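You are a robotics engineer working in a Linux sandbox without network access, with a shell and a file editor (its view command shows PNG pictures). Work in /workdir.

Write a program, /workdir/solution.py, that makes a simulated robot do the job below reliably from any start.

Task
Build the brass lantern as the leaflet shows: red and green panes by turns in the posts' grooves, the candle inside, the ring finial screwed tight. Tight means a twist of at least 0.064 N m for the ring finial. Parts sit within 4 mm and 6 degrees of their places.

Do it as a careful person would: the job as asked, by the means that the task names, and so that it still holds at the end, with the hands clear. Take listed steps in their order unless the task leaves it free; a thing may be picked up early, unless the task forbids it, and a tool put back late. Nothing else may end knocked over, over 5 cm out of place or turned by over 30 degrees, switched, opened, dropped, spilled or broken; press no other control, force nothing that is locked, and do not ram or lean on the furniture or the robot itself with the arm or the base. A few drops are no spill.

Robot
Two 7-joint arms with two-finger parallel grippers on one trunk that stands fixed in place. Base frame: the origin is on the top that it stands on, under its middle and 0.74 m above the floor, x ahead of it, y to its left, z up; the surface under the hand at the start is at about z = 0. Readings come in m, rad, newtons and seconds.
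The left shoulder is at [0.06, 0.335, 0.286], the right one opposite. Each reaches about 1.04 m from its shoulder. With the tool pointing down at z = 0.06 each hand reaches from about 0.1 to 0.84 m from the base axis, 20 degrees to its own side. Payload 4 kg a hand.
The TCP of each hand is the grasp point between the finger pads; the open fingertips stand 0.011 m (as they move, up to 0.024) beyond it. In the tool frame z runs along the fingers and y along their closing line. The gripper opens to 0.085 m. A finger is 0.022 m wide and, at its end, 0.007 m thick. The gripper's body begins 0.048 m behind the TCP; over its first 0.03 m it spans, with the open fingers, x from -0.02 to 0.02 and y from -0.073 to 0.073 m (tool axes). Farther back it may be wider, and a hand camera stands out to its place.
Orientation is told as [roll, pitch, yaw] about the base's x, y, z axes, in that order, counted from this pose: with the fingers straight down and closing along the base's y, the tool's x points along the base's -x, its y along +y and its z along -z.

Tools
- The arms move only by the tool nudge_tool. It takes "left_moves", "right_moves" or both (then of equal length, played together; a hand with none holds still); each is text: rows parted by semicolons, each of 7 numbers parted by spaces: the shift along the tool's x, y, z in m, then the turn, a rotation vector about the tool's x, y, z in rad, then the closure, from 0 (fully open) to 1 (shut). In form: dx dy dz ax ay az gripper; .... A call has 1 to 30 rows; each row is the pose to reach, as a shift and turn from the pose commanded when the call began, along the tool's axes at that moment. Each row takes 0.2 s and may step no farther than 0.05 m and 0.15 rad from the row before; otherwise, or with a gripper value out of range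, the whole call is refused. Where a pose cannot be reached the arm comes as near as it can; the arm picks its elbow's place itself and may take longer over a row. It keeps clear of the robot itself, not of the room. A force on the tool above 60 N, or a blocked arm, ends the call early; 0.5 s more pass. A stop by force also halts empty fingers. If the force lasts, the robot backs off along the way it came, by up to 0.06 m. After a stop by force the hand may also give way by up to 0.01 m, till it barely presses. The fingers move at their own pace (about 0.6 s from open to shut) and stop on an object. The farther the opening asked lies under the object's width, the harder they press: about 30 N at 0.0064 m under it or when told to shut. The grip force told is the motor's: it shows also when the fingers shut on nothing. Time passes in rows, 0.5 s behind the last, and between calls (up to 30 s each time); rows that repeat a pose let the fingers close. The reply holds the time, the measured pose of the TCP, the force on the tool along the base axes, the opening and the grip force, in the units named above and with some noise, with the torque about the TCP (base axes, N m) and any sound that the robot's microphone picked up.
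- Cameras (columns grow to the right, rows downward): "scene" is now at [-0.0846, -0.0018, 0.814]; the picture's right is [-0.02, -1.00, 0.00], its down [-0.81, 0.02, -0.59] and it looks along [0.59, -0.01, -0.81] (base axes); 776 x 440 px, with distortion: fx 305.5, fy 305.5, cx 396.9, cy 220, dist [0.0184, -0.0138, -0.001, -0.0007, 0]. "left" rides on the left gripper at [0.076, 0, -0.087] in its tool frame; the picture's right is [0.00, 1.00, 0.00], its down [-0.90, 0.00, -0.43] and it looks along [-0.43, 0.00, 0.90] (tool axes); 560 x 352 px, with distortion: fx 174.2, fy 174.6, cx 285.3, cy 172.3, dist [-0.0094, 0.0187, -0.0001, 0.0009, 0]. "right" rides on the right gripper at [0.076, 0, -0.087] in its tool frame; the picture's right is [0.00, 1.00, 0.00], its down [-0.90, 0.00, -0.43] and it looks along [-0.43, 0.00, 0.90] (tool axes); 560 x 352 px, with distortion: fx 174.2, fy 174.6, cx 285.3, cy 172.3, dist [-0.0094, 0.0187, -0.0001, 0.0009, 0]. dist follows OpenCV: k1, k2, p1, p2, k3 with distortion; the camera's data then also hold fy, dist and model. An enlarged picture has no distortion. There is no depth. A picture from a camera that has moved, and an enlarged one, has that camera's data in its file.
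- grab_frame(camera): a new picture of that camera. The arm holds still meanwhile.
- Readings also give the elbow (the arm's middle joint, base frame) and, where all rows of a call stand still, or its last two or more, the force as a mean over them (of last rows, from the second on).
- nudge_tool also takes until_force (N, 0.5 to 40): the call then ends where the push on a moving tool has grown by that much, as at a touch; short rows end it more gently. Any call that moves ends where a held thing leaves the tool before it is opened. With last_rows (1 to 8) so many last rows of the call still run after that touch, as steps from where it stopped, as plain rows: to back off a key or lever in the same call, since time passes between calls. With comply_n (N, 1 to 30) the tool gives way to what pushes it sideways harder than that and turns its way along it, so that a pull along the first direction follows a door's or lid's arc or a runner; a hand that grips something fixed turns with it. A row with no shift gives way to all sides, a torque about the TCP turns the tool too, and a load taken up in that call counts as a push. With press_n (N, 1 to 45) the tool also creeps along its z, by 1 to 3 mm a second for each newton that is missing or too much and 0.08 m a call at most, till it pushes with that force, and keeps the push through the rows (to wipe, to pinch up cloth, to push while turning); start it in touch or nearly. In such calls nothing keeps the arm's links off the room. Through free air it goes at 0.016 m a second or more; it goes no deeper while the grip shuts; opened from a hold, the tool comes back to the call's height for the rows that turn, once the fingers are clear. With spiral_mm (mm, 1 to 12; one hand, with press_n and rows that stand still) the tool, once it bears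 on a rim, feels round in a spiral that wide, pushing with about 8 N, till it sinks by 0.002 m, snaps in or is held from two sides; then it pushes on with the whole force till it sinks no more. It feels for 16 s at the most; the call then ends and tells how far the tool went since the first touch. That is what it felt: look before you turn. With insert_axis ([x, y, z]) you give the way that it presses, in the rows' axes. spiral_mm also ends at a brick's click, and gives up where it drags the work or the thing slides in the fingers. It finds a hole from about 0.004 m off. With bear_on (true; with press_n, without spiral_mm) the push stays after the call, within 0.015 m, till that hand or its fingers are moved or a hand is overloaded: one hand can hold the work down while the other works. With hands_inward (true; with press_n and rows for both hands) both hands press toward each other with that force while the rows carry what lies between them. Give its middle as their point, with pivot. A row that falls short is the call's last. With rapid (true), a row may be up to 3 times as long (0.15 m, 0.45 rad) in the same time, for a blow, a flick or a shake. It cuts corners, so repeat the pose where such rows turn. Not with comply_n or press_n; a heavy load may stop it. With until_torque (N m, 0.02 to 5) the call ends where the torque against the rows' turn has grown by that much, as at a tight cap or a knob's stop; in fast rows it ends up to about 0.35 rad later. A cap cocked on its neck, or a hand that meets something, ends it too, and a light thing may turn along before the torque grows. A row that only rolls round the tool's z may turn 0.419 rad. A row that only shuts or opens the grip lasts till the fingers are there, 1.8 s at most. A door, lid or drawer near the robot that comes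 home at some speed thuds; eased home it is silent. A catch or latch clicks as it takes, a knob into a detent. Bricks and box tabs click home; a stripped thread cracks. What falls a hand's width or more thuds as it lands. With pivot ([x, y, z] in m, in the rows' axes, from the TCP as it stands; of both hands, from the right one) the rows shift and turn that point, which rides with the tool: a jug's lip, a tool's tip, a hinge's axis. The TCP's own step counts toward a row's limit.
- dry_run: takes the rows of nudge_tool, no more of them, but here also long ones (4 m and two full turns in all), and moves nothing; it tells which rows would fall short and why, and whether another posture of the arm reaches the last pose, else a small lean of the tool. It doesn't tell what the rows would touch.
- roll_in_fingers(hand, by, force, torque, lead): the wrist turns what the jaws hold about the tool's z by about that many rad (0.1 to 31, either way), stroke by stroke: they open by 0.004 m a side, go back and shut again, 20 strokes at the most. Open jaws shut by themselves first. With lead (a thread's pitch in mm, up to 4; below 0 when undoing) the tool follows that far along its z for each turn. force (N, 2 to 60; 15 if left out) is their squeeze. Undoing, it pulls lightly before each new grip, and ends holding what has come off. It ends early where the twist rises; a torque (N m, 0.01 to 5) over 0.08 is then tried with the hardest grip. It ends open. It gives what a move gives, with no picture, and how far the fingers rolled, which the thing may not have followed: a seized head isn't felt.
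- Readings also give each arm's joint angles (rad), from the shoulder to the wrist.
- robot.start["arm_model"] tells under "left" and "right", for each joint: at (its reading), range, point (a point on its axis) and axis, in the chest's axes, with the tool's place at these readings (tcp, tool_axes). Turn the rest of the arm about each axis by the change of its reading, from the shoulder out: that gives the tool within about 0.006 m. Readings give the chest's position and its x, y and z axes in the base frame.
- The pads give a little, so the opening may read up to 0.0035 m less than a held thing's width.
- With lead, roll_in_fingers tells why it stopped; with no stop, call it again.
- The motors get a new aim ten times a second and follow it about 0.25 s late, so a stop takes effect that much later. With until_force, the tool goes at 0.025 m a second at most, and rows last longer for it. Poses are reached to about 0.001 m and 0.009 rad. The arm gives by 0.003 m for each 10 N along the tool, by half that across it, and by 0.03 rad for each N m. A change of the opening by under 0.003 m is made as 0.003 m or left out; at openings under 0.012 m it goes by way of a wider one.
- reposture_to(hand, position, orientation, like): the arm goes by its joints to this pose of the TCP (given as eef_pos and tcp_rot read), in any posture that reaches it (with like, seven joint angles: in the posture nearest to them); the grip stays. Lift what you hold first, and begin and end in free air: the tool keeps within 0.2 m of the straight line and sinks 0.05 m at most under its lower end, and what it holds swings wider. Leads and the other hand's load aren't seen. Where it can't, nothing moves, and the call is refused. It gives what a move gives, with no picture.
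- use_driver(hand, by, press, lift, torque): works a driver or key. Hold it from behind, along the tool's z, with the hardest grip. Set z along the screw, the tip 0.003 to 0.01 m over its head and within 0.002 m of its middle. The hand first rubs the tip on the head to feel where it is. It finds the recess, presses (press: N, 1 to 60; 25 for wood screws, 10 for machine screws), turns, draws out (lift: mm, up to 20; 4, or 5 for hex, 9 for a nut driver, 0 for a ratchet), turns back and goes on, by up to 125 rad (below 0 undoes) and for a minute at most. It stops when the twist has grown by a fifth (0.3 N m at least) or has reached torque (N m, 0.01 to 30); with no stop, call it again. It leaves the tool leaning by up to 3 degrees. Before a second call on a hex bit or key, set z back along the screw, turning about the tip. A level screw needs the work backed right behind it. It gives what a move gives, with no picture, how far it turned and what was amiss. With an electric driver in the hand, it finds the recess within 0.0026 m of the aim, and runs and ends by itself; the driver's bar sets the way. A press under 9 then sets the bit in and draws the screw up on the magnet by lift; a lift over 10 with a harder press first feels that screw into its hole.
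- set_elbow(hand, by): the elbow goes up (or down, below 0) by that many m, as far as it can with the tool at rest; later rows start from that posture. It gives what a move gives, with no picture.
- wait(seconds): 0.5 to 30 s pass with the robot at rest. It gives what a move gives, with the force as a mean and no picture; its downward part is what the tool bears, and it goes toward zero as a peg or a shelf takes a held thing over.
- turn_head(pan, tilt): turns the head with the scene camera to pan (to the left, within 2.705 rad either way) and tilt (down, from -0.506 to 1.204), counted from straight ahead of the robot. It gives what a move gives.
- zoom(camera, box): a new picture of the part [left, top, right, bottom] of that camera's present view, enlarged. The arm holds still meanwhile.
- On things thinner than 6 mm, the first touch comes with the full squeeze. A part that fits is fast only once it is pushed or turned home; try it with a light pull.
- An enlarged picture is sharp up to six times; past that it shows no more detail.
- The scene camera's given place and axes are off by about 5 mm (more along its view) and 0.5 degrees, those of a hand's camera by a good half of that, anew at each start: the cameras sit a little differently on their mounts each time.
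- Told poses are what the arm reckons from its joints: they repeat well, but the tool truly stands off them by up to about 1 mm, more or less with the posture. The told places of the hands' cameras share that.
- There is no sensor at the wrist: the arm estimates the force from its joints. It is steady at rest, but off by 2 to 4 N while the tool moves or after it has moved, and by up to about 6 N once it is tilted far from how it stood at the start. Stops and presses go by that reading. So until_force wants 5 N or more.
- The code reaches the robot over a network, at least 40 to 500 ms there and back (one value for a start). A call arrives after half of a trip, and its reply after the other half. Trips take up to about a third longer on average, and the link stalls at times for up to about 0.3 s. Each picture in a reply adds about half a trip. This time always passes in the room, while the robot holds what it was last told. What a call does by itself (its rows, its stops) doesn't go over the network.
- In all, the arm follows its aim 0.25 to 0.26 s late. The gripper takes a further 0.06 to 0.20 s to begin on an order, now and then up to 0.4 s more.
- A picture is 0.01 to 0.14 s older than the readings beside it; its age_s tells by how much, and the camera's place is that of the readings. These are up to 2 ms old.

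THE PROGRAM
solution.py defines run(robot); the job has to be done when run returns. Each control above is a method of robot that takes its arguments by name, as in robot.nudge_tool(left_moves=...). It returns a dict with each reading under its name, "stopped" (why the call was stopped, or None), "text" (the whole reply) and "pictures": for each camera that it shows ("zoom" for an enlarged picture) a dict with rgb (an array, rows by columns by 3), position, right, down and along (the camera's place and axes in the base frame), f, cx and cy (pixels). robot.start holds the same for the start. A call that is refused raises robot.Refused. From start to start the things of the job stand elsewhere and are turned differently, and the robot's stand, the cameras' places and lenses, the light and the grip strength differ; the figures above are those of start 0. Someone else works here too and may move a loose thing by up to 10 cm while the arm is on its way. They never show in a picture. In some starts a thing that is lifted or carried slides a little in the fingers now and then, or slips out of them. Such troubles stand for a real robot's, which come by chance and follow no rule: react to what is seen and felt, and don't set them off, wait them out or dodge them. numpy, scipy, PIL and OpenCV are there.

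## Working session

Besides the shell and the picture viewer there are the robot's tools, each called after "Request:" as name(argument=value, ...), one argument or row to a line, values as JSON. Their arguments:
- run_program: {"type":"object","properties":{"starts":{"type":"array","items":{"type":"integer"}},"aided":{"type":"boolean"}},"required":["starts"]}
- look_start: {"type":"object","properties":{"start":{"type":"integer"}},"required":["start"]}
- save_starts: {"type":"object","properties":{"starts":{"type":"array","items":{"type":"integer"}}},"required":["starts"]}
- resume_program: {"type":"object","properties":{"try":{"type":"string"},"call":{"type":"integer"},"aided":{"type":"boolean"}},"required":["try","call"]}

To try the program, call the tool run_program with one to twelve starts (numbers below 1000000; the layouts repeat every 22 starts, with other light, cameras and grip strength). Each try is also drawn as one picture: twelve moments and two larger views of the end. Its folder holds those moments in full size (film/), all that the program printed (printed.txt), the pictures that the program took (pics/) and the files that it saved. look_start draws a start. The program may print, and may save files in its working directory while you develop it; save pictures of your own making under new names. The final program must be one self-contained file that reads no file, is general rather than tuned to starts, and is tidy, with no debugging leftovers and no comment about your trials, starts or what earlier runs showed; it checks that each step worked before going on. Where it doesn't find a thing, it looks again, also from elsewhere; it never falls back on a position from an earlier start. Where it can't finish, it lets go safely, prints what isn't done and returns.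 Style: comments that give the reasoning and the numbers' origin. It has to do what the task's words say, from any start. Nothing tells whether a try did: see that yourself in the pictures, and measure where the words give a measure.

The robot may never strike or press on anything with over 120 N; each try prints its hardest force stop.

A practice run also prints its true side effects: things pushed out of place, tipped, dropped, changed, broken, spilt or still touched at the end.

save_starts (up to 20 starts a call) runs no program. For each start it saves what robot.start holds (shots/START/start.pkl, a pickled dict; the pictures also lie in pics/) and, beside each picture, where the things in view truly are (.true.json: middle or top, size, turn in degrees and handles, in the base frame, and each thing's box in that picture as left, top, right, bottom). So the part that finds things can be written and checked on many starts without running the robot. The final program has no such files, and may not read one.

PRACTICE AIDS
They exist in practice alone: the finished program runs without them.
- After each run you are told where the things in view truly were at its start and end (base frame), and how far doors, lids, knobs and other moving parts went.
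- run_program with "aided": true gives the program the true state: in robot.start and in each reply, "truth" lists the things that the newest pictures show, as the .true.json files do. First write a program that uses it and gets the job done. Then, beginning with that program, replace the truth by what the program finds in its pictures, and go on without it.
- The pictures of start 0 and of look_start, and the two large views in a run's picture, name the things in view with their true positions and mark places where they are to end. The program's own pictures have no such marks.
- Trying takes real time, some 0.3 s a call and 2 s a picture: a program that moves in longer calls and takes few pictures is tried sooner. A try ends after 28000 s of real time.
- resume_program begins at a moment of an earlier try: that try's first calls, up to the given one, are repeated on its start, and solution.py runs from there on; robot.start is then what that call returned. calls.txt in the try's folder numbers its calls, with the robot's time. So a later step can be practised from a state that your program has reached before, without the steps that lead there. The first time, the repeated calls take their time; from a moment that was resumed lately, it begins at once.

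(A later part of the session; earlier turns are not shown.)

```bash
cd /workdir; cat dev/src/e_job.py | sed -n 1,420p
```

```text
# ------------------------------------------------------------------------------------- parts

def spun(poses, period, step):
    return [turn(angle) @ T for T in poses for angle in np.arange(0, period - 1e-6, step)]


def turned(T, pivot, rotations):
    """The pose turned about a point by each of the rotation vectors."""
    return [pose(pivot, rotation) @ pose(-pivot) @ T for rotation in rotations]


def spun_on_axis(poses, step):
    return [T @ turn(angle) for T in poses for angle in np.arange(0, 2 * PI, step)]


def apart(shape, A, B):
    return norm(apply(A, shape.middle) - apply(B, shape.middle))


def gape(width):
    """How far the fingers open for a fallen part. For a pane's 50 mm that is less than the ribs' length of 60."""
    return width + (0.008 if width > 0.03 else 0.015)


def lying(radius, middle):
    """On its side, with its top toward +x and its own x upward."""
    return pose((0, 0, radius), (0, PI / 2, 0)) @ lift(-middle) @ turn(PI)


def lies(T):
    return tilt_of(T) > 1


def face_up(T):
    """The pose rolled about its axis to have its x upward, like `lying`."""
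    return T @ turn(np.arctan2(T[2, 1], T[2, 0]))


def askew(T):
    """In its rack a post leans by 4 degrees at most, a pane by 6."""
    return tilt_of(T) > np.radians(10)


def prop_of(T):
    """What a pane leans on may be hidden under it: it is a pane in its slot, 108 mm high and pushed over."""
    toward = unit(T[:3, 2] * (1, 1, 0))
    touch = apply(T, min(0.1, (0.106 - T[2, 3]) / T[2, 2]) * UP) + 0.003 * toward
    return pose(touch, 0.1 * np.cross(UP, toward)) @ turn(yaw_of(T)) @ lift(0.008 - touch[2])


def toppled(shape, tilts, rolls, heights):
    """The shape rolled about its axis and tilted (degrees), over the origin, with its lowest corner at the heights."""
    poses = [pose(rotation=(0, tilt, 0)) @ turn(roll) for tilt, roll in np.radians(list(product(tilts, rolls)))]
    return [pose((*-apply(T, shape.middle)[:2], height - apply(T, shape.corners)[:, 2].min())) @ T
            for T, height in product(poses, heights)]


def ends(part, T):
    """The pose, and the pose end for end."""
    return [T, T @ pose(part.shape.top, (PI, 0, 0))]


def from_above(height, count, x=0.0, first=0.0):
    return [tool((x, 0, height), first + k * 2 * PI / count) for k in range(count)]


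class Part:
    """A kind of part: how to spot it and how to take it.

    `rests` pairs the shapes to search for with the poses in which it comes, `falls` with those in
    which it may lie after a fall. A fit on it scores at least `least`, which is three quarters of
    its usual score. The fingers, open by `opening`, take it from above at one of the `grasps`,
    where it is `width` wide. It enters its seat by `depth`. A short one that lies on its side is
    taken at its `waist`, so far from its foot.
    """

    def __init__(self, shape, rests, falls=(), least=0, grasps=(), width=0, opening=OPEN, depth=0, waist=0):
        self.shape, self.name, self.rests, self.falls = shape, shape.name, list(rests), list(falls)
        self.least, self.grasps, self.width, self.opening = least, grasps, width, opening
        self.depth, self.waist = depth, waist
        self.racked = shape.top[2] > 0.09  # posts and panes cannot stand by themselves

    def side_grasp(self, angle, roll=0.0, lower=0.0):
        """For the part as `lying` has it: the tool at that angle to its axis, the camera toward its top.

        It may be rolled about the axis and lie lower than the waist. The fingertips' lowest corner
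        stays 1.5 mm above what a round part lies on.
        """
        droop = 0.011 * abs(np.cos(angle)) + (self.width / 2 + 0.0125) * abs(np.sin(roll))
        beyond = (self.width / 2 - 0.0015 - droop) / np.sin(angle)
        return turn(roll) @ tool((self.waist - lower) * UP, 0, (0, angle, 0)) @ lift(beyond - finger_reach(self.width))

    def side_grasps(self):
        """All of them, as (extra price, grasp); the less usual ones are for getting it out of a corner."""
        leans = (0, PI / 2, 0), (0.4, SLANT, 0), (0.4, PI - SLANT, 0), (1.5, PI / 2, 0.3), (1.5, PI / 2, -0.3)
        return [(extra + 20 * lower, self.side_grasp(angle, roll, lower) @ turn(spin)) for (extra, angle, roll), lower, spin
                in product(leans, np.arange(0, self.waist - 0.01, 0.014), (0, PI))]


# Loose parts lie on the table or on a tray 8 mm high, or lean on a tray's edge; so the search is 4 mm up.
HALFWAY = lift(0.004)
BASE_PART = Part(BASE, [(BASE, spun([lift(0)], SIXTH, PI / 45))])
CUP_PART = Part(CUP, [(CUP, [HALFWAY] + spun([pose((0, 0, 0.006), (0.35, 0, 0))], 2 * PI, PI / 4))],
                [(CUP, spun([HALFWAY @ lying(0.015, 0.014)], 2 * PI, PI / 9))], 0.54,
                from_above(0.036, 24), width=0.030, opening=0.052, depth=0.008, waist=0.017)
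CANDLE_PART = Part(CANDLE, [(draw_top("candle", "wax", ring(10.5, 61.5), 0), [HALFWAY]),
                            (CANDLE, spun([HALFWAY @ lying(0.0105, 0.03)], PI, PI / 18))], [], 0.6,
                   from_above(0.064, 24), width=0.021, opening=0.042, depth=0.0223, waist=0.04)
# A fallen post or pane may lean on its fellows, or lie across the holders and ribs, which are 14 mm high.
TILTS, HEIGHTS = (14, 23, 32, 43, 55, 67, 79, 90), (0.005, 0.017)
POST_FALLS = spun(toppled(ROD, TILTS, [0], HEIGHTS), 2 * PI, PI / 24)
POST_PART = Part(POST, [(POST, spun([lift(0.009)], 2 * PI, PI / 9))], [(ROD, POST_FALLS)], 0.45,
                 from_above(0.117, 2, -0.0016, PI / 2), width=0.0156, opening=0.034, depth=0.013)
# Rolled by 90 degrees a pane rests on its lower edge, otherwise on a corner or, lying, on a long edge.
PANE_FALLS = [T for tilts, rolls, heights in (((6,) + TILTS, [90], HEIGHTS), (TILTS[-3:], (68, 112), HEIGHTS),
                                              ([90], (0, 22, 45), HEIGHTS), (TILTS[1:5], (0, 30, 60, 120, 150), [0.01]))
              for T in toppled(PANES["red"], tilts, rolls, heights)]
PANE_PARTS = [Part(shape, [(draw_pane(colour, False), spun([lift(0.008)], PI, PI / 24))],
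                   [(draw_pane(colour, False), spun(PANE_FALLS, 2 * PI, PI / 24))], 0.6,
                   from_above(0.105, 2), width=0.0032, opening=0.020, depth=0.104)
              for colour, shape in PANES.items()]
CROWN_PART = Part(CROWN, [(CROWN, spun([HALFWAY], SIXTH, PI / 45))], [], 0.45,
                  from_above(0.029, 6), width=0.080, depth=0.010)
ROOF_PART = Part(ROOF, [(ROOF, spun([HALFWAY], SIXTH, PI / 30))], [], 0.4,
                 from_above(0.083, 6), width=0.0225, opening=0.042, depth=0.0133)
FINIAL_PART = Part(FINIAL, [(draw_finial(True), spun([HALFWAY], PI, PI / 8) + spun(
    [HALFWAY @ lying(0.0139, 0.02) @ turn(roll) for roll in (0, -1, 1)], 2 * PI, PI / 9))], [], 0.45,
                   from_above(0.035, 24), width=0.0278, opening=0.050, depth=0.012, waist=0.02)

GOOD = 0.38  # a fit on the right thing scores 0.45 to 0.9, one on chance edges about 0.3
CLEAR = 0.54  # in a survey, folds of cloth and the leaflet's drawings score up to about this
BY_CHANCE = 0.06  # a freer fit always gains a little; to count, it must gain more than this
HOVER = 0.015  # a held part waits so far over its seat, in case it has slid down in the fingers
TWIST = 0.15  # N m: the 0.064 asked for, and room for the 0.05 by which the wrist's reading strays
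SLANT = np.radians(65)  # a lying part is stood up with the tool 25 degrees off upright, then 25 off level

# How far a thing may be from where it is thought to be: three shifts, then three turns.
FIXED = (1e-5,) * 6
ON_TABLE = (0.005, 0.005, 0.0002, 0.002, 0.002, 0.03)
IN_RACK = (0.01, 0.01, 0.0005, 0.01, 0.01, 0.2)
LOOSE = (0.01, 0.01, 0.005, 0.2, 0.2, 0.2)
IN_SEAT = (0.002, 0.002, 0.001, 0.02, 0.02, 0.05)
HELD_FAST = (0.0005, 0.0008, 0.0005, 0.005, 0.005, 0.01)
HELD_SLID = (0.004, 0.001, 0.004, 0.01, 0.04, 0.02)
HELD_ANYHOW = (0.004, 0.002, 0.004, 0.02, 0.1, 0.2)
HELD_TOUCHED = (0.005, 0.001, 0.0005, 0.005, 0.008, 0.01)


class Piece:
    """A place in the lantern: the part for it, its seat on the base, and the pieces that form the seat."""

    def __init__(self, part, seat, bearers=()):
        self.part, self.shape, self.seat, self.bearers = part, part.shape, seat, bearers
        self.T = seat  # where it was last seen, on the base
        self.done = False


def leaflet():
    """The pieces in the leaflet's order. The sockets lie 62 mm from the base's middle."""
    cup = Piece(CUP_PART, lift(0.012))
    candle = Piece(CANDLE_PART, lift(0.018), [cup])
    posts = [Piece(POST_PART, turn(k * SIXTH) @ pose((0.062, 0, 0.013))) for k in range(6)]
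    between = pose((0.062 * np.cos(PI / 6), 0, 0.026)) @ turn(PI / 2)
    panes = [Piece(PANE_PARTS[k % 2], turn((k + 0.5) * SIXTH) @ between, [posts[k], posts[(k + 1) % 6]])
             for k in range(6)]
    crown = Piece(CROWN_PART, lift(0.120), posts)
    roof = Piece(ROOF_PART, lift(0.134), [crown])
    return [cup, candle, *posts, *panes, crown, roof, Piece(FINIAL_PART, lift(0.208), [roof])]


# --------------------------------------------------------------------------------------- job

class Job:
    def __init__(self, robot):
        self.robot = robot
        self.hands = self.left, self.right = Hand(robot, "left"), Hand(robot, "right")
        self.busy = self.left
        self.pieces = leaflet()
        self.base = {}      # its pose by hand, since the two arms' reckonings differ by 2 to 3 mm
        self.loose = {piece.part: [] for piece in self.pieces}  # by part: (score, pose) as last seen
        self.lost_at = {}   # by part: the place near which to look for it first
        self.tried = []     # the tool's poses at all grasps begun so far
        self.attempt = 0    # how often the present step has failed
        self.rejected = []  # (part, place) of finds that a closer look did not bear out
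        self.holders = []   # where the posts stood
        self.home = {}      # by part: where the last one was taken from
        self.trouble = None  # what is still to be recovered from
        self.shaken = False  # whether what is built has to be looked over
        self.astray = None   # the piece that was being fetched and has not been seen in its seat
        self.tight = self.straight = False

    # ---- the hands

    def use(self, hand):
        """One hand works at a time; the other waits at its side of the table."""
        if hand is not self.busy:
            self.park(self.busy)
        self.busy = hand
        return hand

    @staticmethod
    def park(hand):
        hand.travel(tool((0.45, 0.45 * hand.side, 0.33), PI), OPEN)

    def lantern(self, hand, without=None):
        """What is built so far as (shape, pose) in that hand's reckoning, the base first."""
        base = self.base[hand]
        return [(BASE, base)] + [(piece.shape, base @ piece.T) for piece in self.pieces
                                 if piece.done and piece is not without]

    def things(self, hand):
        return self.lantern(hand) + [(part.shape, T) for part, finds in self.loose.items() for _, T in finds]

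    def obstacles(self, hand):
        things = self.things(hand) + [(HOLDER, T) for T in self.holders]
        return np.vstack([apply(T, np.vstack([shape.points[::3], shape.corners])) for shape, T in things])

    @staticmethod
    def room(T, opening, obstacles):
        """How near the tool comes to anything; its body gets 8 mm of margin."""
        own = apply(inv(T), obstacles)
        return min(WRIST.clearance(own) - 0.008, draw_fingers(round(opening / MM)).clearance(own))

    def close_in(self, hand, aim, opening):
        """Travels to 3 cm short of a grasp on a fallen part, warily if there may be no room for it."""
        hand.travel(aim @ lift(-0.03), opening, wary=self.room(aim, opening, self.obstacles(hand)) < 0.004)

    def cost(self, hand, T, opening, obstacles):
        """The strain of a pose, and more for coming near other things or for having been tried before.

        Each mm under 12 mm of room counts 0.1, each under 2 mm counts 1.
        """
        room = self.room(T, opening, obstacles)
        tries = sum(norm((T - U)[:3, 3]) < 0.012 and norm((T - U)[:3, :3]) < 0.25 for U in self.tried)
        return hand.strain(T) + 100 * max(0.012 - room, 0) + 900 * max(0.002 - room, 0) + 0.4 * tries ** 2

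    # ---- finding

    def survey(self, x, y):
        """Two pictures of the table round that place from 13 cm apart; gives them and the places in them."""
        hand = self.busy
        corners = [(x + dx, y + dy, 0.02) for dx in (-0.215, 0.2) for dy in (-0.22, 0.22)]
        views = []
        for dx, dy in sorted(((0.02, -0.06), (-0.03, 0.06)), key=lambda d: abs(y + d[1] - hand.T[1, 3])):
            hand.travel(hand.drawn_in(tool((x + dx, y + dy, 0.33), PI)))
            views.append(hand.look(corners, 0))
        return views, grid((0.2, 0.24), 0.003) + (x, y, 0)

    def look_round(self, place, height, points):
        """Pictures of the points from three sides, so that a thing is seen edge on in one of them at most."""
        hand, views = self.busy, []
        overs = [hand.drawn_in(tool(place * (1, 1, 0) + height * UP, yaw * hand.side) @ pose((0.02, 0, 0)))
                 for yaw in (PI / 6, 5 * PI / 6, 9 * PI / 6)]
        for over in overs[::-1 if hand.winding(hand.T)[0] * hand.side > 0 else 1]:
            hand.travel(over, OPEN)
            views.append(hand.look(points, 0))
        return views

    def doubt(self, part, T):
        """A place counts less for each time that a closer look found nothing there."""
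        middle = apply(T, part.shape.middle)
        return 0.1 * sum(other is part and norm(middle - place) < 0.015 for other, place in self.rejected) ** 2

    def spot(self, views, shifts, part, rests, count):
        """The likeliest poses of a part in a survey's pictures as (score, pose), `count` of them at most."""
        finds = [(score - self.doubt(part, T), T) for shape, poses in rests
                 for score, T in search(views, shape, poses, shifts, 0.003, 12 * count, coloured=0.5)]
        kept = []
        for score, T in sorted(finds, key=lambda f: -f[0]):
            if score > 0.42 and all(apart(part.shape, T, U) > 0.027 for _, U in kept):
                kept.append((score, T))
        note("survey", part.name, [(round(float(s), 2), show(T)) for s, T in kept[:count + 1]])
        return kept[:count]

    def wanted(self, part):
        """How many of that kind are neither built in nor known to lie somewhere."""
        return sum(piece.part is part for piece in self.undone()) - len(self.loose[part])

    def find_parts(self, x, y, parts, fallen=False):
        """Surveys round that place and notes where the parts are; what is known is left out of the search."""
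        hand = self.use(self.left if y > 0 else self.right)
        views, shifts = self.survey(x, y)
        for part in parts:
            self.loose[part] = []
            for view, (shape, T) in product(views, self.things(hand)):
                view.ignore(shape, T)
            self.loose[part] = self.spot(views, shifts, part, part.rests + part.falls * fallen, self.wanted(part))
            self.lost_at[part] = np.array([x, y, 0])
            for _, T in self.loose[part]: mark(views, part.shape, T)

    def sort_out(self, x, y, parts):
        """Finds the posts, or the panes, within 17 cm of that place, whether they stand, lean or lie.

        The clearest is taken first and uses up its edges, so that none is made up of two others' edges.
        Most will stand as they stood, so those poses are tried too, and standing counts a little extra.
        """
        hand, place = self.use(self.left if y > 0 else self.right), np.array([x, y, 0])
        views = self.look_round(place, 0.28, place + ring(0.17, 0.03))
        known = [(part, (part.falls if askew(T) else part.rests)[0][0], U)
                 for part in parts for _, T in self.loose[part] if norm(T[:3, 3] - place) < 0.17
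                 for U in turned(T, T[:3, 3], grid((0.11, 0), 0.05, T[:3, :2].T))]
        for part in parts:
            self.loose[part] = [(score, T) for score, T in self.loose[part] if norm(T[:3, 3] - place) >= 0.17]
        for view, part in product(views, parts):
            view.count_glare(part.shape.colour)
        for view, (shape, T) in product(views, self.things(hand)):
            view.ignore(shape, T)

        def finds(kinds, coloured):
            return [(part, shape, T) for part, [(shape, poses)] in kinds if self.wanted(part)
                    for _, T in search(views, shape, poses, grid(0.17, 0.003) + place, 0.003, 80, coloured)]

        def score(find, grain=0.002):
            part, shape, T = find
            twin = any(apart(shape, T, U) < 0.008 for _, U in self.loose[part])
            return agreement(views, shape, T, grain) - self.doubt(part, T) - twin + BY_CHANCE * (not askew(T))

        falls = known + finds([(part, part.falls) for part in parts], 0.45)
        # A standing pane is seen at a glancing angle, and then shows little of its colour.
        while pool := finds([(part, part.rests) for part in parts], 0.2) + [f for f in falls if self.wanted(f[0])]:
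            part, shape, T = best = max(((part, shape, refine(views, shape, T, LOOSE, (2, 1.4, 1, 0.7))[1])
                                         for part, shape, T in sorted(pool, key=lambda f: -score(f, 0.003))[:8]),
                                        key=score)
            note("sorted", part.name, round(score(best), 2), "mid", (apply(T, shape.middle) * 1000).round(1), T[:3, 2].round(2))
            if score(best) < 0.5:  # true ones score 0.55 to 0.9, and what is left of their edges up to 0.45
                return
            mark(views, shape, T)
            self.loose[part].append((max(score(best), CLEAR), T))
            for view in views:
                view.explain(shape, T)

    def look_for(self, part):
        """Looks where the part was lost, then to either side of that, then nearer to the robot."""
        x, y = np.clip(self.lost_at[part][:2], (0.47, -0.35), (0.56, 0.35))
        side = np.sign(y)
        for x, y in ((x, y), (0.53, y - 0.2 * side), (0.55, y + 0.15 * side), (0.38, 0.38 * side), (0.36, 0.1 * side),
                     (0.53, y - 0.5 * side), (0.38, -0.38 * side)):
            if part.racked:
                self.sort_out(x, y, PANE_PARTS if part in PANE_PARTS else [part])
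            else:
                self.find_parts(x, y, [part], fallen=True)
            if self.loose[part]:
                return
        raise Trouble(f"no {part.name} is to be seen")

    def find_base(self):
        """The base's rough pose, turned as it was before if it has been seen before."""
        for y in (0.0, 0.15 * self.busy.side, -0.1 * self.busy.side):
            views, shifts = self.survey(0.55, y)
            for _, T in self.spot(views, shifts, BASE_PART, BASE_PART.rests, 1):
                return alike(BASE, T, next(iter(self.base.values()), T))
        raise Trouble("the base is not to be seen")

    @staticmethod
    def see_base(hand, rough):
        """A close picture of the base; gives it and the base's pose as that picture has it.

        The base may be 15 mm and 2 degrees off, and the camera 15 mm along its view, which is
        three times the error that is to be expected of it.
        """
        view = hand.look(apply(rough, BASE.corners), 0.015)
        poses = [pose(nearer * view.T[:3, 2]) @ rough @ turn(angle)
                 for nearer, angle in product(np.linspace(-0.015, 0.015, 11), np.linspace(-0.04, 0.04, 5))]
        score, T = locate([view], BASE, rough, poses, grid(0.015, 0.0015), (0.015, 0.015, 0.015, 0.01, 0.01, 0.05))
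        note("cal", round(score, 2), show(T))
        if score < GOOD:
            raise Trouble("the base is not where it was seen")
        return view, T

    def follow_base(self):
        """Finds the base anew after it has been moved."""
        hand, rough = self.busy, self.find_base()
        hand.travel(hand.drawn_in(tool(rough[:3, 3] + (-0.04, 0, 0.2), PI)))
        view, T = self.see_base(hand, rough)
        _, T = refine([view], BASE, rough, (0.02, 0.02) + ON_TABLE[2:], start=T)
        moved = T @ inv(self.base[hand])
        self.base = {hand: moved @ base for hand, base in self.base.items()}

    def calibrate(self, hand, rough):
        """Finds how the hand's camera truly sits, and the base, from pictures all round the base."""
        views, seen = [], []
        for shift, yaw in (((0, 0.1 * hand.side, 0.2), PI), ((0, -0.1 * hand.side, 0.2), PI), ((0, 0, 0.09), 1.4 * PI),
                           ((0, 0, 0.09), PI), ((0, 0, 0.09), 0.6 * PI), ((0.03, 0, 0.15), 0.12 * PI)):
            (hand.go if views else hand.travel)(hand.drawn_in(tool(rough[:3, 3] + shift, yaw * hand.side)))
            view, T = self.see_base(hand, rough)
            views.append(view)
            seen.append(inv(view.T) @ T)
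        # The unknowns are the base's pose and the camera's, which sits about 3 mm (more along its view)
        # and 0.3 degrees off its told place; the bounds are twice that.
        sigma = np.array([0.01, 0.01, 0.00002, 0.002, 0.002, 0.05, 0.006, 0.006, 0.01, 0.01, 0.01, 0.01])
        marks = hexagon(0.055, 0.02)

        def model(x, view):
            return inv(view.told @ pose(x[6:9], x[9:])) @ rough @ pose(x[:3], x[3:6])

        def misses(z):
            return np.concatenate([2 * (view.pixels(apply(model(z * sigma, view), marks))
                                        - view.pixels(apply(T, marks))).ravel() for view, T in zip(views, seen)] + [z])

        x = least_squares(misses, np.zeros(12), loss="soft_l1").x * sigma
        x, score = fit(views, BASE, model, sigma, (0.4, 0.3, 0.3), x)
        note("calibrated", hand.name, round(score, 2), (x * 1000).round(1), show(rough @ pose(x[:3], x[3:6])))
        if score < GOOD:
            raise Trouble("the pictures of the base do not agree")
        hand.fix, self.base[hand] = pose(x[6:9], x[9:]), rough @ pose(x[:3], x[3:6])

    @staticmethod
    def settle(views, part, T, reach=0.006):
        """The best fit near a pose, as (score, pose); a lying part is also tried end for end."""
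        shape, middle = part.shape, apply(T, part.shape.middle)
        turns = np.outer(np.linspace(-0.2, 0.2, 9), UP)
        if lies(T):
            poses = turned(T, middle, np.vstack([turns, turns + PI * UP]))
        elif part is POST_PART:  # from afar it does not show which way a post faces
            poses = spun_on_axis([T], 0.1)
        else:
            poses = turned(T, middle, turns if shape.period else grid(0.2, 0.2))
        racked = part.racked and len(views) == 1
        if len(views) > 1:
```

```bash
cd /workdir; cat dev/src/e_job.py | sed -n 420,800p
```

```text
        if len(views) > 1:
            poses = [lift(h) @ U for U in poses for h in (-0.004, 0, 0.004)]
        finds = search(views, shape, poses, grid(reach, 0.0015), 0.0015)
        score, T = max((refine(views, shape, U, IN_RACK if racked else LOOSE) for _, U in finds), key=lambda f: f[0])
        if racked:  # it may lean in its rack, and a grip that forced it upright would shove the light tray
            leans = grid((0.22, 0) if part in PANE_PARTS else 0.14, 0.027, T[:3, :2].T)
            finds = search(views, shape, turned(T, apply(T, shape.top), leans), grid(0.003, 0.0015), 0.0015)
            leaning, U = max((refine(views, shape, U, IN_RACK) for _, U in finds), key=lambda f: f[0])
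            note("leaning", round(score, 2), round(leaning, 2), T[:3, 2].round(2), U[:3, 2].round(2))
            if leaning > score + BY_CHANCE:
                return leaning, U
        return score, T

    def believe(self, view, part, T):
        """Makes sure that the picture shows the part's edges and its colour at that pose."""
        score, _ = refine([view], part.shape, T, FIXED, (0.4,))
        outline = view.pixels(view.edges(part.shape, inv(view.T) @ T)[1])
        tint = view.sample(view.tint(part.shape.colour), outline).mean() if len(outline) else 0
        note("believe", part.name, round(score, 2), "tint", round(float(tint), 2), show(T), T[:3, 2].round(2))
        mark([view], part.shape, T)
        if score < part.least * (0.8 if part.racked else 1) or tint < 0.3:  # its fellows may hide some of it
            self.rejected.append((part, apply(T, part.shape.middle)))
            raise Trouble(f"the {part.name} is not where it was seen")

    def recognise(self, hand, part, T, yaw):
        """A closer picture from beside a short part tells how it lies; gives its pose and the view."""
        place = apply(T, part.shape.middle) * (1, 1, 0)
        high = tool(place + 0.19 * UP, yaw)
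        sides = [high @ pose(shift) for shift in ((-0.08, 0, 0), (-0.03, 0.09, 0), (-0.03, -0.09, 0))]
        hand.travel(min(sides, key=lambda U: max(norm(hand.stretch(U)), 0.67)), part.opening)
        view = hand.look(apply(T, part.shape.corners), 0.03)
        finds = [find for shape, poses in part.falls + part.rests for flat in (False, True)
                 for find in search([view], shape, [U for U in poses if lies(U) == flat],
                                    grid(0.024, 0.003) + place, 0.003, 2, coloured=0.5)]
        _, T = max((self.settle([view], part, U) for _, U in finds), key=lambda f: f[0], default=(0, T))
        self.believe(view, part, T)
        return T, view

    def measure(self, hand, part, T, yaw, views):
        """Goes close over the part and adds a last picture to the views; gives the part's pose."""
        shape = part.shape
        top = apply(T, shape.middle) + 0.02 * UP if lies(T) else apply(T, shape.top)
        over, obstacles = tool(top + 0.045 * UP, yaw), self.obstacles(hand)
        while over[2, 3] < hand.skyline + 0.02 and self.room(over, part.opening, obstacles) < 0:
            over = lift(0.01) @ over
        if views:
            hand.go(raised(over, hand.T), over)
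        else:
            hand.travel(over, part.opening)
        views.append(hand.look(apply(T, shape.corners), 0.015))
        _, T = self.settle(views, part, T, 0.006 if len(views) > 1 else 0.012)
        # The last picture must bear it out alone, since the part may just have been moved.
        self.believe(views[-1], part, T)
        return T

    def study(self, hand, part, T):
        """Two close pictures of a short part that may lie on its side, from a side with room; gives its pose."""
        obstacles, place = self.obstacles(hand), apply(T, part.shape.middle) + 0.06 * UP

        def best(yaws):
            return min(yaws, key=lambda yaw: self.cost(hand, tool(place, yaw), part.opening, obstacles))

        yaw = best(np.arange(12) * PI / 6)
        T, view = self.recognise(hand, part, T, yaw)
        views = [view]
        if part is not CUP_PART or not lies(T):
            return self.measure(hand, part, T, yaw, views)
        # A lying cup looks alike both ways, so the camera has to face one of its ends.
        T = self.measure(hand, part, T, best(np.arctan2(T[1, 2], T[0, 2]) + np.array([0, PI])), views)
        near, far = sorted(ends(part, T), key=lambda U: norm(apply(U, CUP.top) - views[-1].T[:3, 3]))
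        rim = refine(views[-1:], MOUTH, near, HELD_FAST, (0.4, 0.3))[0]
        note("rim", round(rim, 2))
        return near if rim > 0.5 else far  # a rim scores about 0.7, the bare bottom up to 0.35

    def study_fallen(self, hand, part, T):
        """Close pictures of a post or pane that leans or lies; gives its pose.

        Where it is along its length, which end of a post is its foot and which way it faces show only now.
        """
        middle = apply(T, part.shape.middle)
        around = np.vstack([apply(T @ lift(along), part.shape.corners) for along in (-0.02, 0.02)])
        views = self.look_round(middle, 0.2, np.vstack([around, middle + ring(0.04, 0)]))
        shape, poses = part.rests[0][0], [T]
        if part is POST_PART:
            poses = spun_on_axis(ends(part, T)[:1 + lies(T)], 0.2)
            for view in views:
                view.blockers += [(shape, U) for _, U in self.loose[part]]
        shifts = grid((0.021, 0.008), 0.0015, (T[:3, 2], face_up(T)[:3, 1]))
        score, T = max((refine(views, shape, U, LOOSE, (2, 1.4, 1, 0.7, 0.5, 0.4))
                        for _, U in search(views, shape, poses, shifts, 0.002, 12)), key=lambda f: f[0])
        note("fallen", part.name, round(score, 2), "mid", (apply(T, shape.middle) * 1000).round(1), T[:3, 2].round(2), T[:3, 0].round(2))
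        mark(views, shape, T)
        if score < part.least * (0.8 if part is POST_PART else 1):  # a post may lie half hidden
            self.rejected.append((part, middle))
            raise Trouble(f"the {part.name} is not where it fell")
        return T

    # ---- taking

    @staticmethod
    def shut(hand, part, T, width, play=0.002):
        """Grips the part at T and checks the grip by its width, which the soft pads make up to 3.5 mm less."""
        opening = hand.opening
        hand.grip(0)
        note("gripped", hand.width, show(hand.T))
        if not max(width - 0.0015 - play, 0.0015) < hand.width < width + play:
            hand.grip(opening)
            raise Trouble(f"the fingers missed the {part.name}")
        hand.load = Load(part, inv(hand.T) @ T, hand.width, T)

    def take(self, hand, part, T, grasp):
        """Goes down over the part by feel and grips it; the fingers centre it as the grasp has it.

        A finger may come down on a tray's edge beside the part; 7.5 mm short still gives a grip.
        If it comes down on a neighbour that leans over, it goes in to one side and nudges that away.
        """
        aim = T @ grasp
        self.tried.append(aim)
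        for aside in (0, 0.0065, -0.0065)[:1 + 2 * part.racked]:
            beside = aim @ pose((0, aside, 0))
            hand.go(hand.T @ lift(-0.015 * bool(aside)), beside @ lift(-0.03))
            short = (inv(hand.T) @ aim)[2, 3] if hand.feel(beside, pace=0.005) else 0
            if short < 0.0075:
                break
        else:
            raise Trouble(f"the fingers met something on their way to the {part.name}")
        if aside:
            hand.go(aim @ lift(-short), pace=0.003)
        self.shut(hand, part, T, part.width)
        hand.load.held = lift(short) @ inv(grasp)

    def stand_up(self, hand, part, T):
        """Moves a short round part that lies on its side to a free place on the tray; gives its new pose.

        The tool takes it leaning and sets it on its foot leaning the other way. Where the arm
        cannot lean like that, it first lays the part down again, turned to a better side.
        """
        obstacles, T, opening = self.obstacles(hand), face_up(T), part.width + 0.011
        middle = np.mean([holder[:3, 3] for holder in self.holders], 0)
        # The tray's top reaches 0.16 m behind the posts' middle and 0.18 m to its right.
        spots = [middle * (1, 1, 0) + (x, y, 0.008)
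                 for x, y in product(np.linspace(0.02, 0.13, 5), np.linspace(-0.15, 0.03, 7))]
        spots = [spot for spot in spots if norm((obstacles - spot)[:, :2], axis=1).min() > 0.035]

        def cost(pose_of_part, grasp):
            return self.cost(hand, pose_of_part @ grasp, opening, obstacles)

        slanted = part.side_grasp(SLANT)
        stands = [pose(spot) @ turn(heading) for spot in spots for heading in np.arange(16) * PI / 8]
        plans = sorted(((cost(T, slanted) + cost(U, slanted), slanted, U) for U in stands), key=lambda p: p[0])[:3]
        lays = sorted(((cost(U, slanted), U) for U in (S @ lying(part.width / 2, part.waist) for S in stands)),
                      key=lambda p: p[0])[:8]
        # Laying it down first counts 2, as much as a bump: it is the way out, not the rule.
        takes = sorted(((2 + extra + cost(T, grasp), grasp) for extra, grasp in part.side_grasps()), key=lambda p: p[0])
        plans += [min(((now + cost(U, grasp) + later, grasp, U) for later, U in lays), key=lambda p: p[0])
                  for now, grasp in takes[:8]]
        for price, grasp, goal in sorted(plans, key=lambda p: p[0]):
            note("plan", round(price, 2), grasp is slanted, show(goal))
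            if hand.reaches(T @ grasp @ lift(-0.03), goal @ grasp):
                break
        else:
            raise Trouble(f"the {part.name} lies out of reach")
        self.tried += [T @ grasp, goal @ grasp]
        self.close_in(hand, T @ grasp, opening)
        self.take(hand, part, T, grasp)
        return self.set_down(hand, goal, 0.012)

    @staticmethod
    def set_down(hand, T, height):
        """Lowers the load from that height onto a place by feel and lets go; gives the load's pose."""
        part, held = hand.load.part, hand.load.held
        goal = T @ inv(held)
        hand.travel(lift(height) @ goal)
        hand.feel(lift(0.7 * height) @ goal, lift(-0.012) @ goal, pace=0.002)
        if part.racked and hand.T[2, 3] > goal[2, 3] + 0.008:  # it stands on the rim of its holder
            hand.feel_round()
            hand.feel(lift(goal[2, 3] - 0.012 - hand.T[2, 3]) @ hand.T)
        T = hand.T @ held
        note("set down", show(T))
        hand.grip(min(gape(hand.width), OPEN))
        hand.withdraw()
        return T

    def raise_up(self, hand, part, T):
        """Stands a short part up if it lies, and makes sure of that; gives its pose."""
        for _ in range(4):
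            T = self.study(hand, part, T)
            if not lies(T):
                return T
            T = self.stand_up(hand, part, T)
        raise Trouble(f"the {part.name} does not stand up")

    @staticmethod
    def ways_up(hand, part, fallen):
        """All ways to take up a fallen post or pane, as (extra price, its pose, grasp, width, pose for handing over).

        Taken in its upper half, with the tool at up to 45 degrees to it, it can go straight into its
        seat. Taken across, it is held upright for the other hand, which for a pane is the surer way.
        A pane is taken by its edges, since what it leans or lies on is in the way, or by its faces
        if it stands on a long edge.
        """
        if part is POST_PART:
            sides = [(fallen, inv(fallen) @ face_up(fallen) @ turn(k * PI / 6), 0.02, 0.012) for k in range(12)]
        else:
            sides = [(T, turn(k * PI / 2), *((0.05, 0.004) if k % 2 else (part.width, -0.005)))
                     for T in ends(part, fallen) for k in range(4)]
        heights = (0.105,) if part is POST_PART else (0.048, 0.057, 0.066, 0.075)
        asides = (0, 0.005, -0.005) if part is POST_PART else (0, 0.004, -0.004, 0.008, -0.008)  # on pads 22 mm wide
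        for T, side, width, beyond in sides:
            def across(height, angle, spin):
                """The fingertips pass the part's axis by `beyond`; spun, the camera faces the foot."""
                grasp = tool(height * UP, 0, (0, np.radians(angle), 0)) @ turn(spin)
                return side @ grasp @ lift(beyond - finger_reach(width))

            if width > part.width:
                for height, angle, spin, aside in product(heights, (0, 15, 30, 45), (0, PI), asides):
                    extra = 0.01 * angle + 10 * (heights[-1] - height) + 40 * abs(aside) + 2 * (part in PANE_PARTS)
                    yield extra, T, across(height, angle, spin) @ pose((aside, 0, 0)), width, None
            # Held there, the tool points at the other hand. Its camera hangs 2 cm over the posts; or it
            # stands up beside the part, and then the tool must be level to leave the other hand room.
            low = product((0.022, 0.035, 0.048), ((60, PI), (75, PI), (90, PI), (90, 0)))
            high = product((0.06, 0.072)[:1 + (part is POST_PART)], ((75, PI), (90, PI)))
            for (height, (angle, spin)), heading in product([*low, *high], (0.5, 0.62, 0.38)):
                upright = pose((0.47, -0.08 * hand.side, 0.255 - height)) @ turn(heading * PI * hand.side)
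                extra = 1 + 0.01 * (90 - angle) + 5 * abs(height - 0.035) + abs(heading - 0.5) + 0.5 * (not spin)
                yield extra, T, across(height, angle, spin), width, upright @ inv(side)

    def plan_rescue(self, hand, piece, fallen):
        """The cheapest way to take up a fallen part that is within reach, as (its pose, grasp, width, handing over)."""
        part, obstacles, prop, plans = piece.part, self.obstacles(hand), [], []
        if part in PANE_PARTS and not lies(fallen):
            prop = apply(prop_of(fallen), part.rests[0][0].points)
            obstacles = np.vstack([obstacles, prop])
        for extra, T, grasp, width, goal in self.ways_up(hand, part, fallen):
            aim = T @ grasp
            lean = norm(split(aim)[2])
            if lean > (0.7 if aim[2, 3] < 0.05 else 1):  # the hand would come down on the table
                continue
            if len(prop) and draw_fingers(round(width / MM)).clearance(apply(inv(aim), prop)) < 0.004:
                continue  # the prop would come along
            if goal is None:
                end = lift(-HOVER - min(part.depth, 0.03)) @ self.over_seat(hand, piece, inv(grasp), aim)
            else:
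                end = goal @ grasp
            here = max(self.cost(hand, aim, opening, obstacles) for opening in (width, gape(width)))
            price = extra + 0.5 * lean + 3 * abs(aim[2, 1]) + here + self.cost(hand, end, width, obstacles)
            plans.append((price, end, (T, grasp, width, goal)))
        for price, end, (T, grasp, width, goal) in sorted(plans, key=lambda p: p[0])[:20]:
            note("way", round(price, 2), width, show(T @ grasp), "held", show(inv(grasp)), "end", show(end), goal is not None)
            if hand.reaches(T @ grasp @ lift(-0.03), end):
                return T, grasp, width, goal
        self.tried += [T @ grasp for _, _, (T, grasp, _, _) in sorted(plans, key=lambda p: p[0])[:20]]
        raise Trouble(f"the {part.name} lies out of reach")

    def rescue(self, hand, piece, T):
        """Takes up a post or pane that leans or lies."""
        part = piece.part
        T, grasp, width, goal = self.plan_rescue(hand, piece, T)
        self.tried.append(T @ grasp)
        self.close_in(hand, T @ grasp, gape(width))
        # A flat pane has only 3 mm to hold it by, so the fingertips go on until they meet what it lies on.
        hand.feel(T @ grasp)
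        if (inv(hand.T) @ T @ grasp)[2, 3] > 0.013:  # short of a post's axis, a finger would jam in its groove
            raise Trouble(f"the fingers met something on their way to the {part.name}")
        for _ in range(3):
            with suppress(Trouble):
                self.shut(hand, part, T, width, 0.005 if part is POST_PART else 0.002)
                break
            hand.go(lift(0.0015) @ hand.T)  # they may have caught the end of a rib
        else:
            raise Trouble(f"the fingers missed the {part.name}")
        hand.load.makeshift = True
        if goal is not None:
            hand.travel(goal @ inv(hand.load.held))
            self.hand_over(hand, piece)

    def hand_over(self, giver, piece):
        """The other hand takes the post or pane that this one holds upright."""
        part, taker = piece.part, self.left if giver is self.right else self.right
        # A post rolls in the grip, so the taker first looks which way it faces.
        T = giver.T @ giver.load.held
        taker.travel(tool(apply(T, part.shape.top) + 0.05 * UP, -PI / 2 * giver.side), part.opening)
        view = taker.look(apply(T, part.shape.corners), 0.015)
        rolls = turned(T, T[:3, 3], np.outer(np.arange(0, part.shape.period, PI / 24), UP))
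        _, T = locate([view], part.shape, T, rolls, grid(0.009, 0.0015), (0.01, 0.01, 0.002, 0.03, 0.03, 10))
        self.believe(view, part, T)
        grasp = self.choose_grasp(taker, piece, T)
        T = alike(part.shape, self.measure(taker, part, T, split(T @ grasp)[1], [view]), T)
        self.take(taker, part, T, grasp)
        taker.load.source = self.home.get(part, giver.load.source)
        giver.grip(giver.width + 0.02)
        back = giver.T @ lift(-0.04)
        giver.go(back, pose(-0.15 * unit(back[:3, 2] * (1, 1, 0))) @ back)
        self.use(taker)

    def over_seat(self, hand, piece, held, T=None):
        """The tool's pose that has the part wait over its seat, turned the way that is easiest from T."""
        # Pane, crown and roof would hide their seats, so they wait beside them.
        above = lift(piece.part.depth + HOVER) @ self.seat_for(hand, piece)
        above = above @ pose((0, -0.016 * (piece.part in PANE_PARTS), 0))
        aside = pose((-0.085 * (piece.part in (CROWN_PART, ROOF_PART)), 0, 0))
        ways = [above @ turn(angle) @ inv(held) @ aside
                for angle in np.arange(0, 2 * PI - 0.01, piece.shape.period or PI / 6)]
        start = hand.winding(hand.T if T is None else T)[1]
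        return min(ways, key=lambda U: hand.strain(U) + 0.05 * abs(hand.winding(U)[1] - start))

    def choose_grasp(self, hand, piece, T):
        """The grasp with most room at the part and least strain both there and at the seat."""
        obstacles, grasps = self.obstacles(hand), piece.part.grasps
        here = [self.cost(hand, T @ grasp, piece.part.opening, obstacles)
                + 0.02 * abs(hand.winding(T @ grasp)[1] - hand.winding(hand.T)[1]) for grasp in grasps]
        both = {k: here[k] + hand.strain(self.over_seat(hand, piece, inv(grasps[k]), T @ grasps[k]))
                for k in np.argsort(here)[:4]}
        return grasps[min(both, key=both.get)]

    def assign(self, piece):
        """Chooses the hand and the loose piece for a place; gives both.

        The hand at work goes on while it has reach to spare, and what has been tried before waits.
        What leans is in its fellows' way and comes first. What lies needs room, so it comes last,
        unless it is nearer to the lantern than to its fellows. From the fourth try on, every other
        one goes the other way round. What is in doubt comes last of all.
        """
        part, order = piece.part, -1 if self.attempt in (4, 6, 8) else 1
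        fellows = [T for _, T in self.loose[part] if not lies(T)]

        def demand(hand, score, T):
            place = apply(T, part.shape.middle) * (1, 1, 0)
            over_part = tool(place + part.shape.top + 0.055 * UP, 0)
            over_seat = lift(part.depth + HOVER) @ self.base[hand] @ piece.seat @ part.grasps[0]
            fetch, put = (norm(hand.stretch(U)) for U in (over_part, over_seat))
            reach = max(fetch, put, 0.705) + 0.02 * fetch + 0.001 * (hand is not self.busy)
            if lies(T):
                room = norm(place - self.base[hand][:3, 3]) - 0.06
                reach = fetch + order * (1 if any(norm(place - U[:3, 3]) < room for U in fellows) else -1)
            elif part.racked and askew(T):
                reach -= 0.015 * order
            tries = sum(norm((U[:3, 3] - place)[:2]) < 0.02 for U in self.tried)
            return reach + 0.005 * tries ** 2 + 50 * max(CLEAR - score, 0)

        hand, k = min(product(self.hands, range(len(self.loose[part]))),
                      key=lambda c: demand(c[0], *self.loose[part][c[1]]))
        return hand, self.loose[part].pop(k)[1]

    def pick(self, piece):
        """Ends with a piece for that place hanging upright from the busy hand."""
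        part = piece.part
        if all(score < CLEAR for score, _ in self.loose[part]):
            self.look_for(part)
        hand, T = self.assign(piece)
        self.astray, self.lost_at[part] = piece, apply(T, part.shape.middle)
        self.use(hand)
        if part.racked and askew(T) and askew(T := self.study_fallen(hand, part, T)):
            return self.rescue(hand, piece, T)
        views = []
        if not part.racked:
            if lies(T):
                T = self.raise_up(hand, part, T)
            T, view = self.recognise(hand, part, T, split(T @ self.choose_grasp(hand, piece, T))[1])
            if lies(T):
                self.loose[part] = [(1, T)]
                raise Trouble(f"the {part.name} lies on its side")
            views = [view]
        T = self.measure(hand, part, T, split(T @ self.choose_grasp(hand, piece, T))[1], views)
        self.home[part] = T
        self.take(hand, part, T, self.choose_grasp(hand, piece, T))

    # ---- putting in

    @staticmethod
    def see_held(load, view):
        """Measures the load's pose in the fingers, where it may have slid or swung about the pads."""
        shape, T, pads = load.part.shape, view.tool @ load.held, view.tool @ lift(0.014)
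        fast = refine([view], shape, T, HELD_FAST, frame=pads)
        swung = turned(T, pads[:3, 3], grid((0.3 if load.makeshift else 0.151, 0), 0.025, (pads[:3, 1], UP)))
        if load.makeshift and load.part is POST_PART:  # it rolls as the fingers close
            swung = [U @ turn(roll) for U in swung[::2] for roll in np.linspace(-0.6, 0.6, 13)]
        slid = locate([view], shape, T, swung, grid((0.008, 0.012), 0.0015, pads[:3, [0, 2]].T),
                      HELD_ANYHOW if load.makeshift else HELD_SLID, pads)
        for score, U in (fast, slid): D = inv(pads) @ U @ inv(T) @ pads; note("held", round(score, 2), (D[:3, 3] * 1000).round(1), np.degrees(rotation_of(D)).round(1))
        # With the camera in its plane, a pane's edges fall together, and any one true edge fits them all.
```

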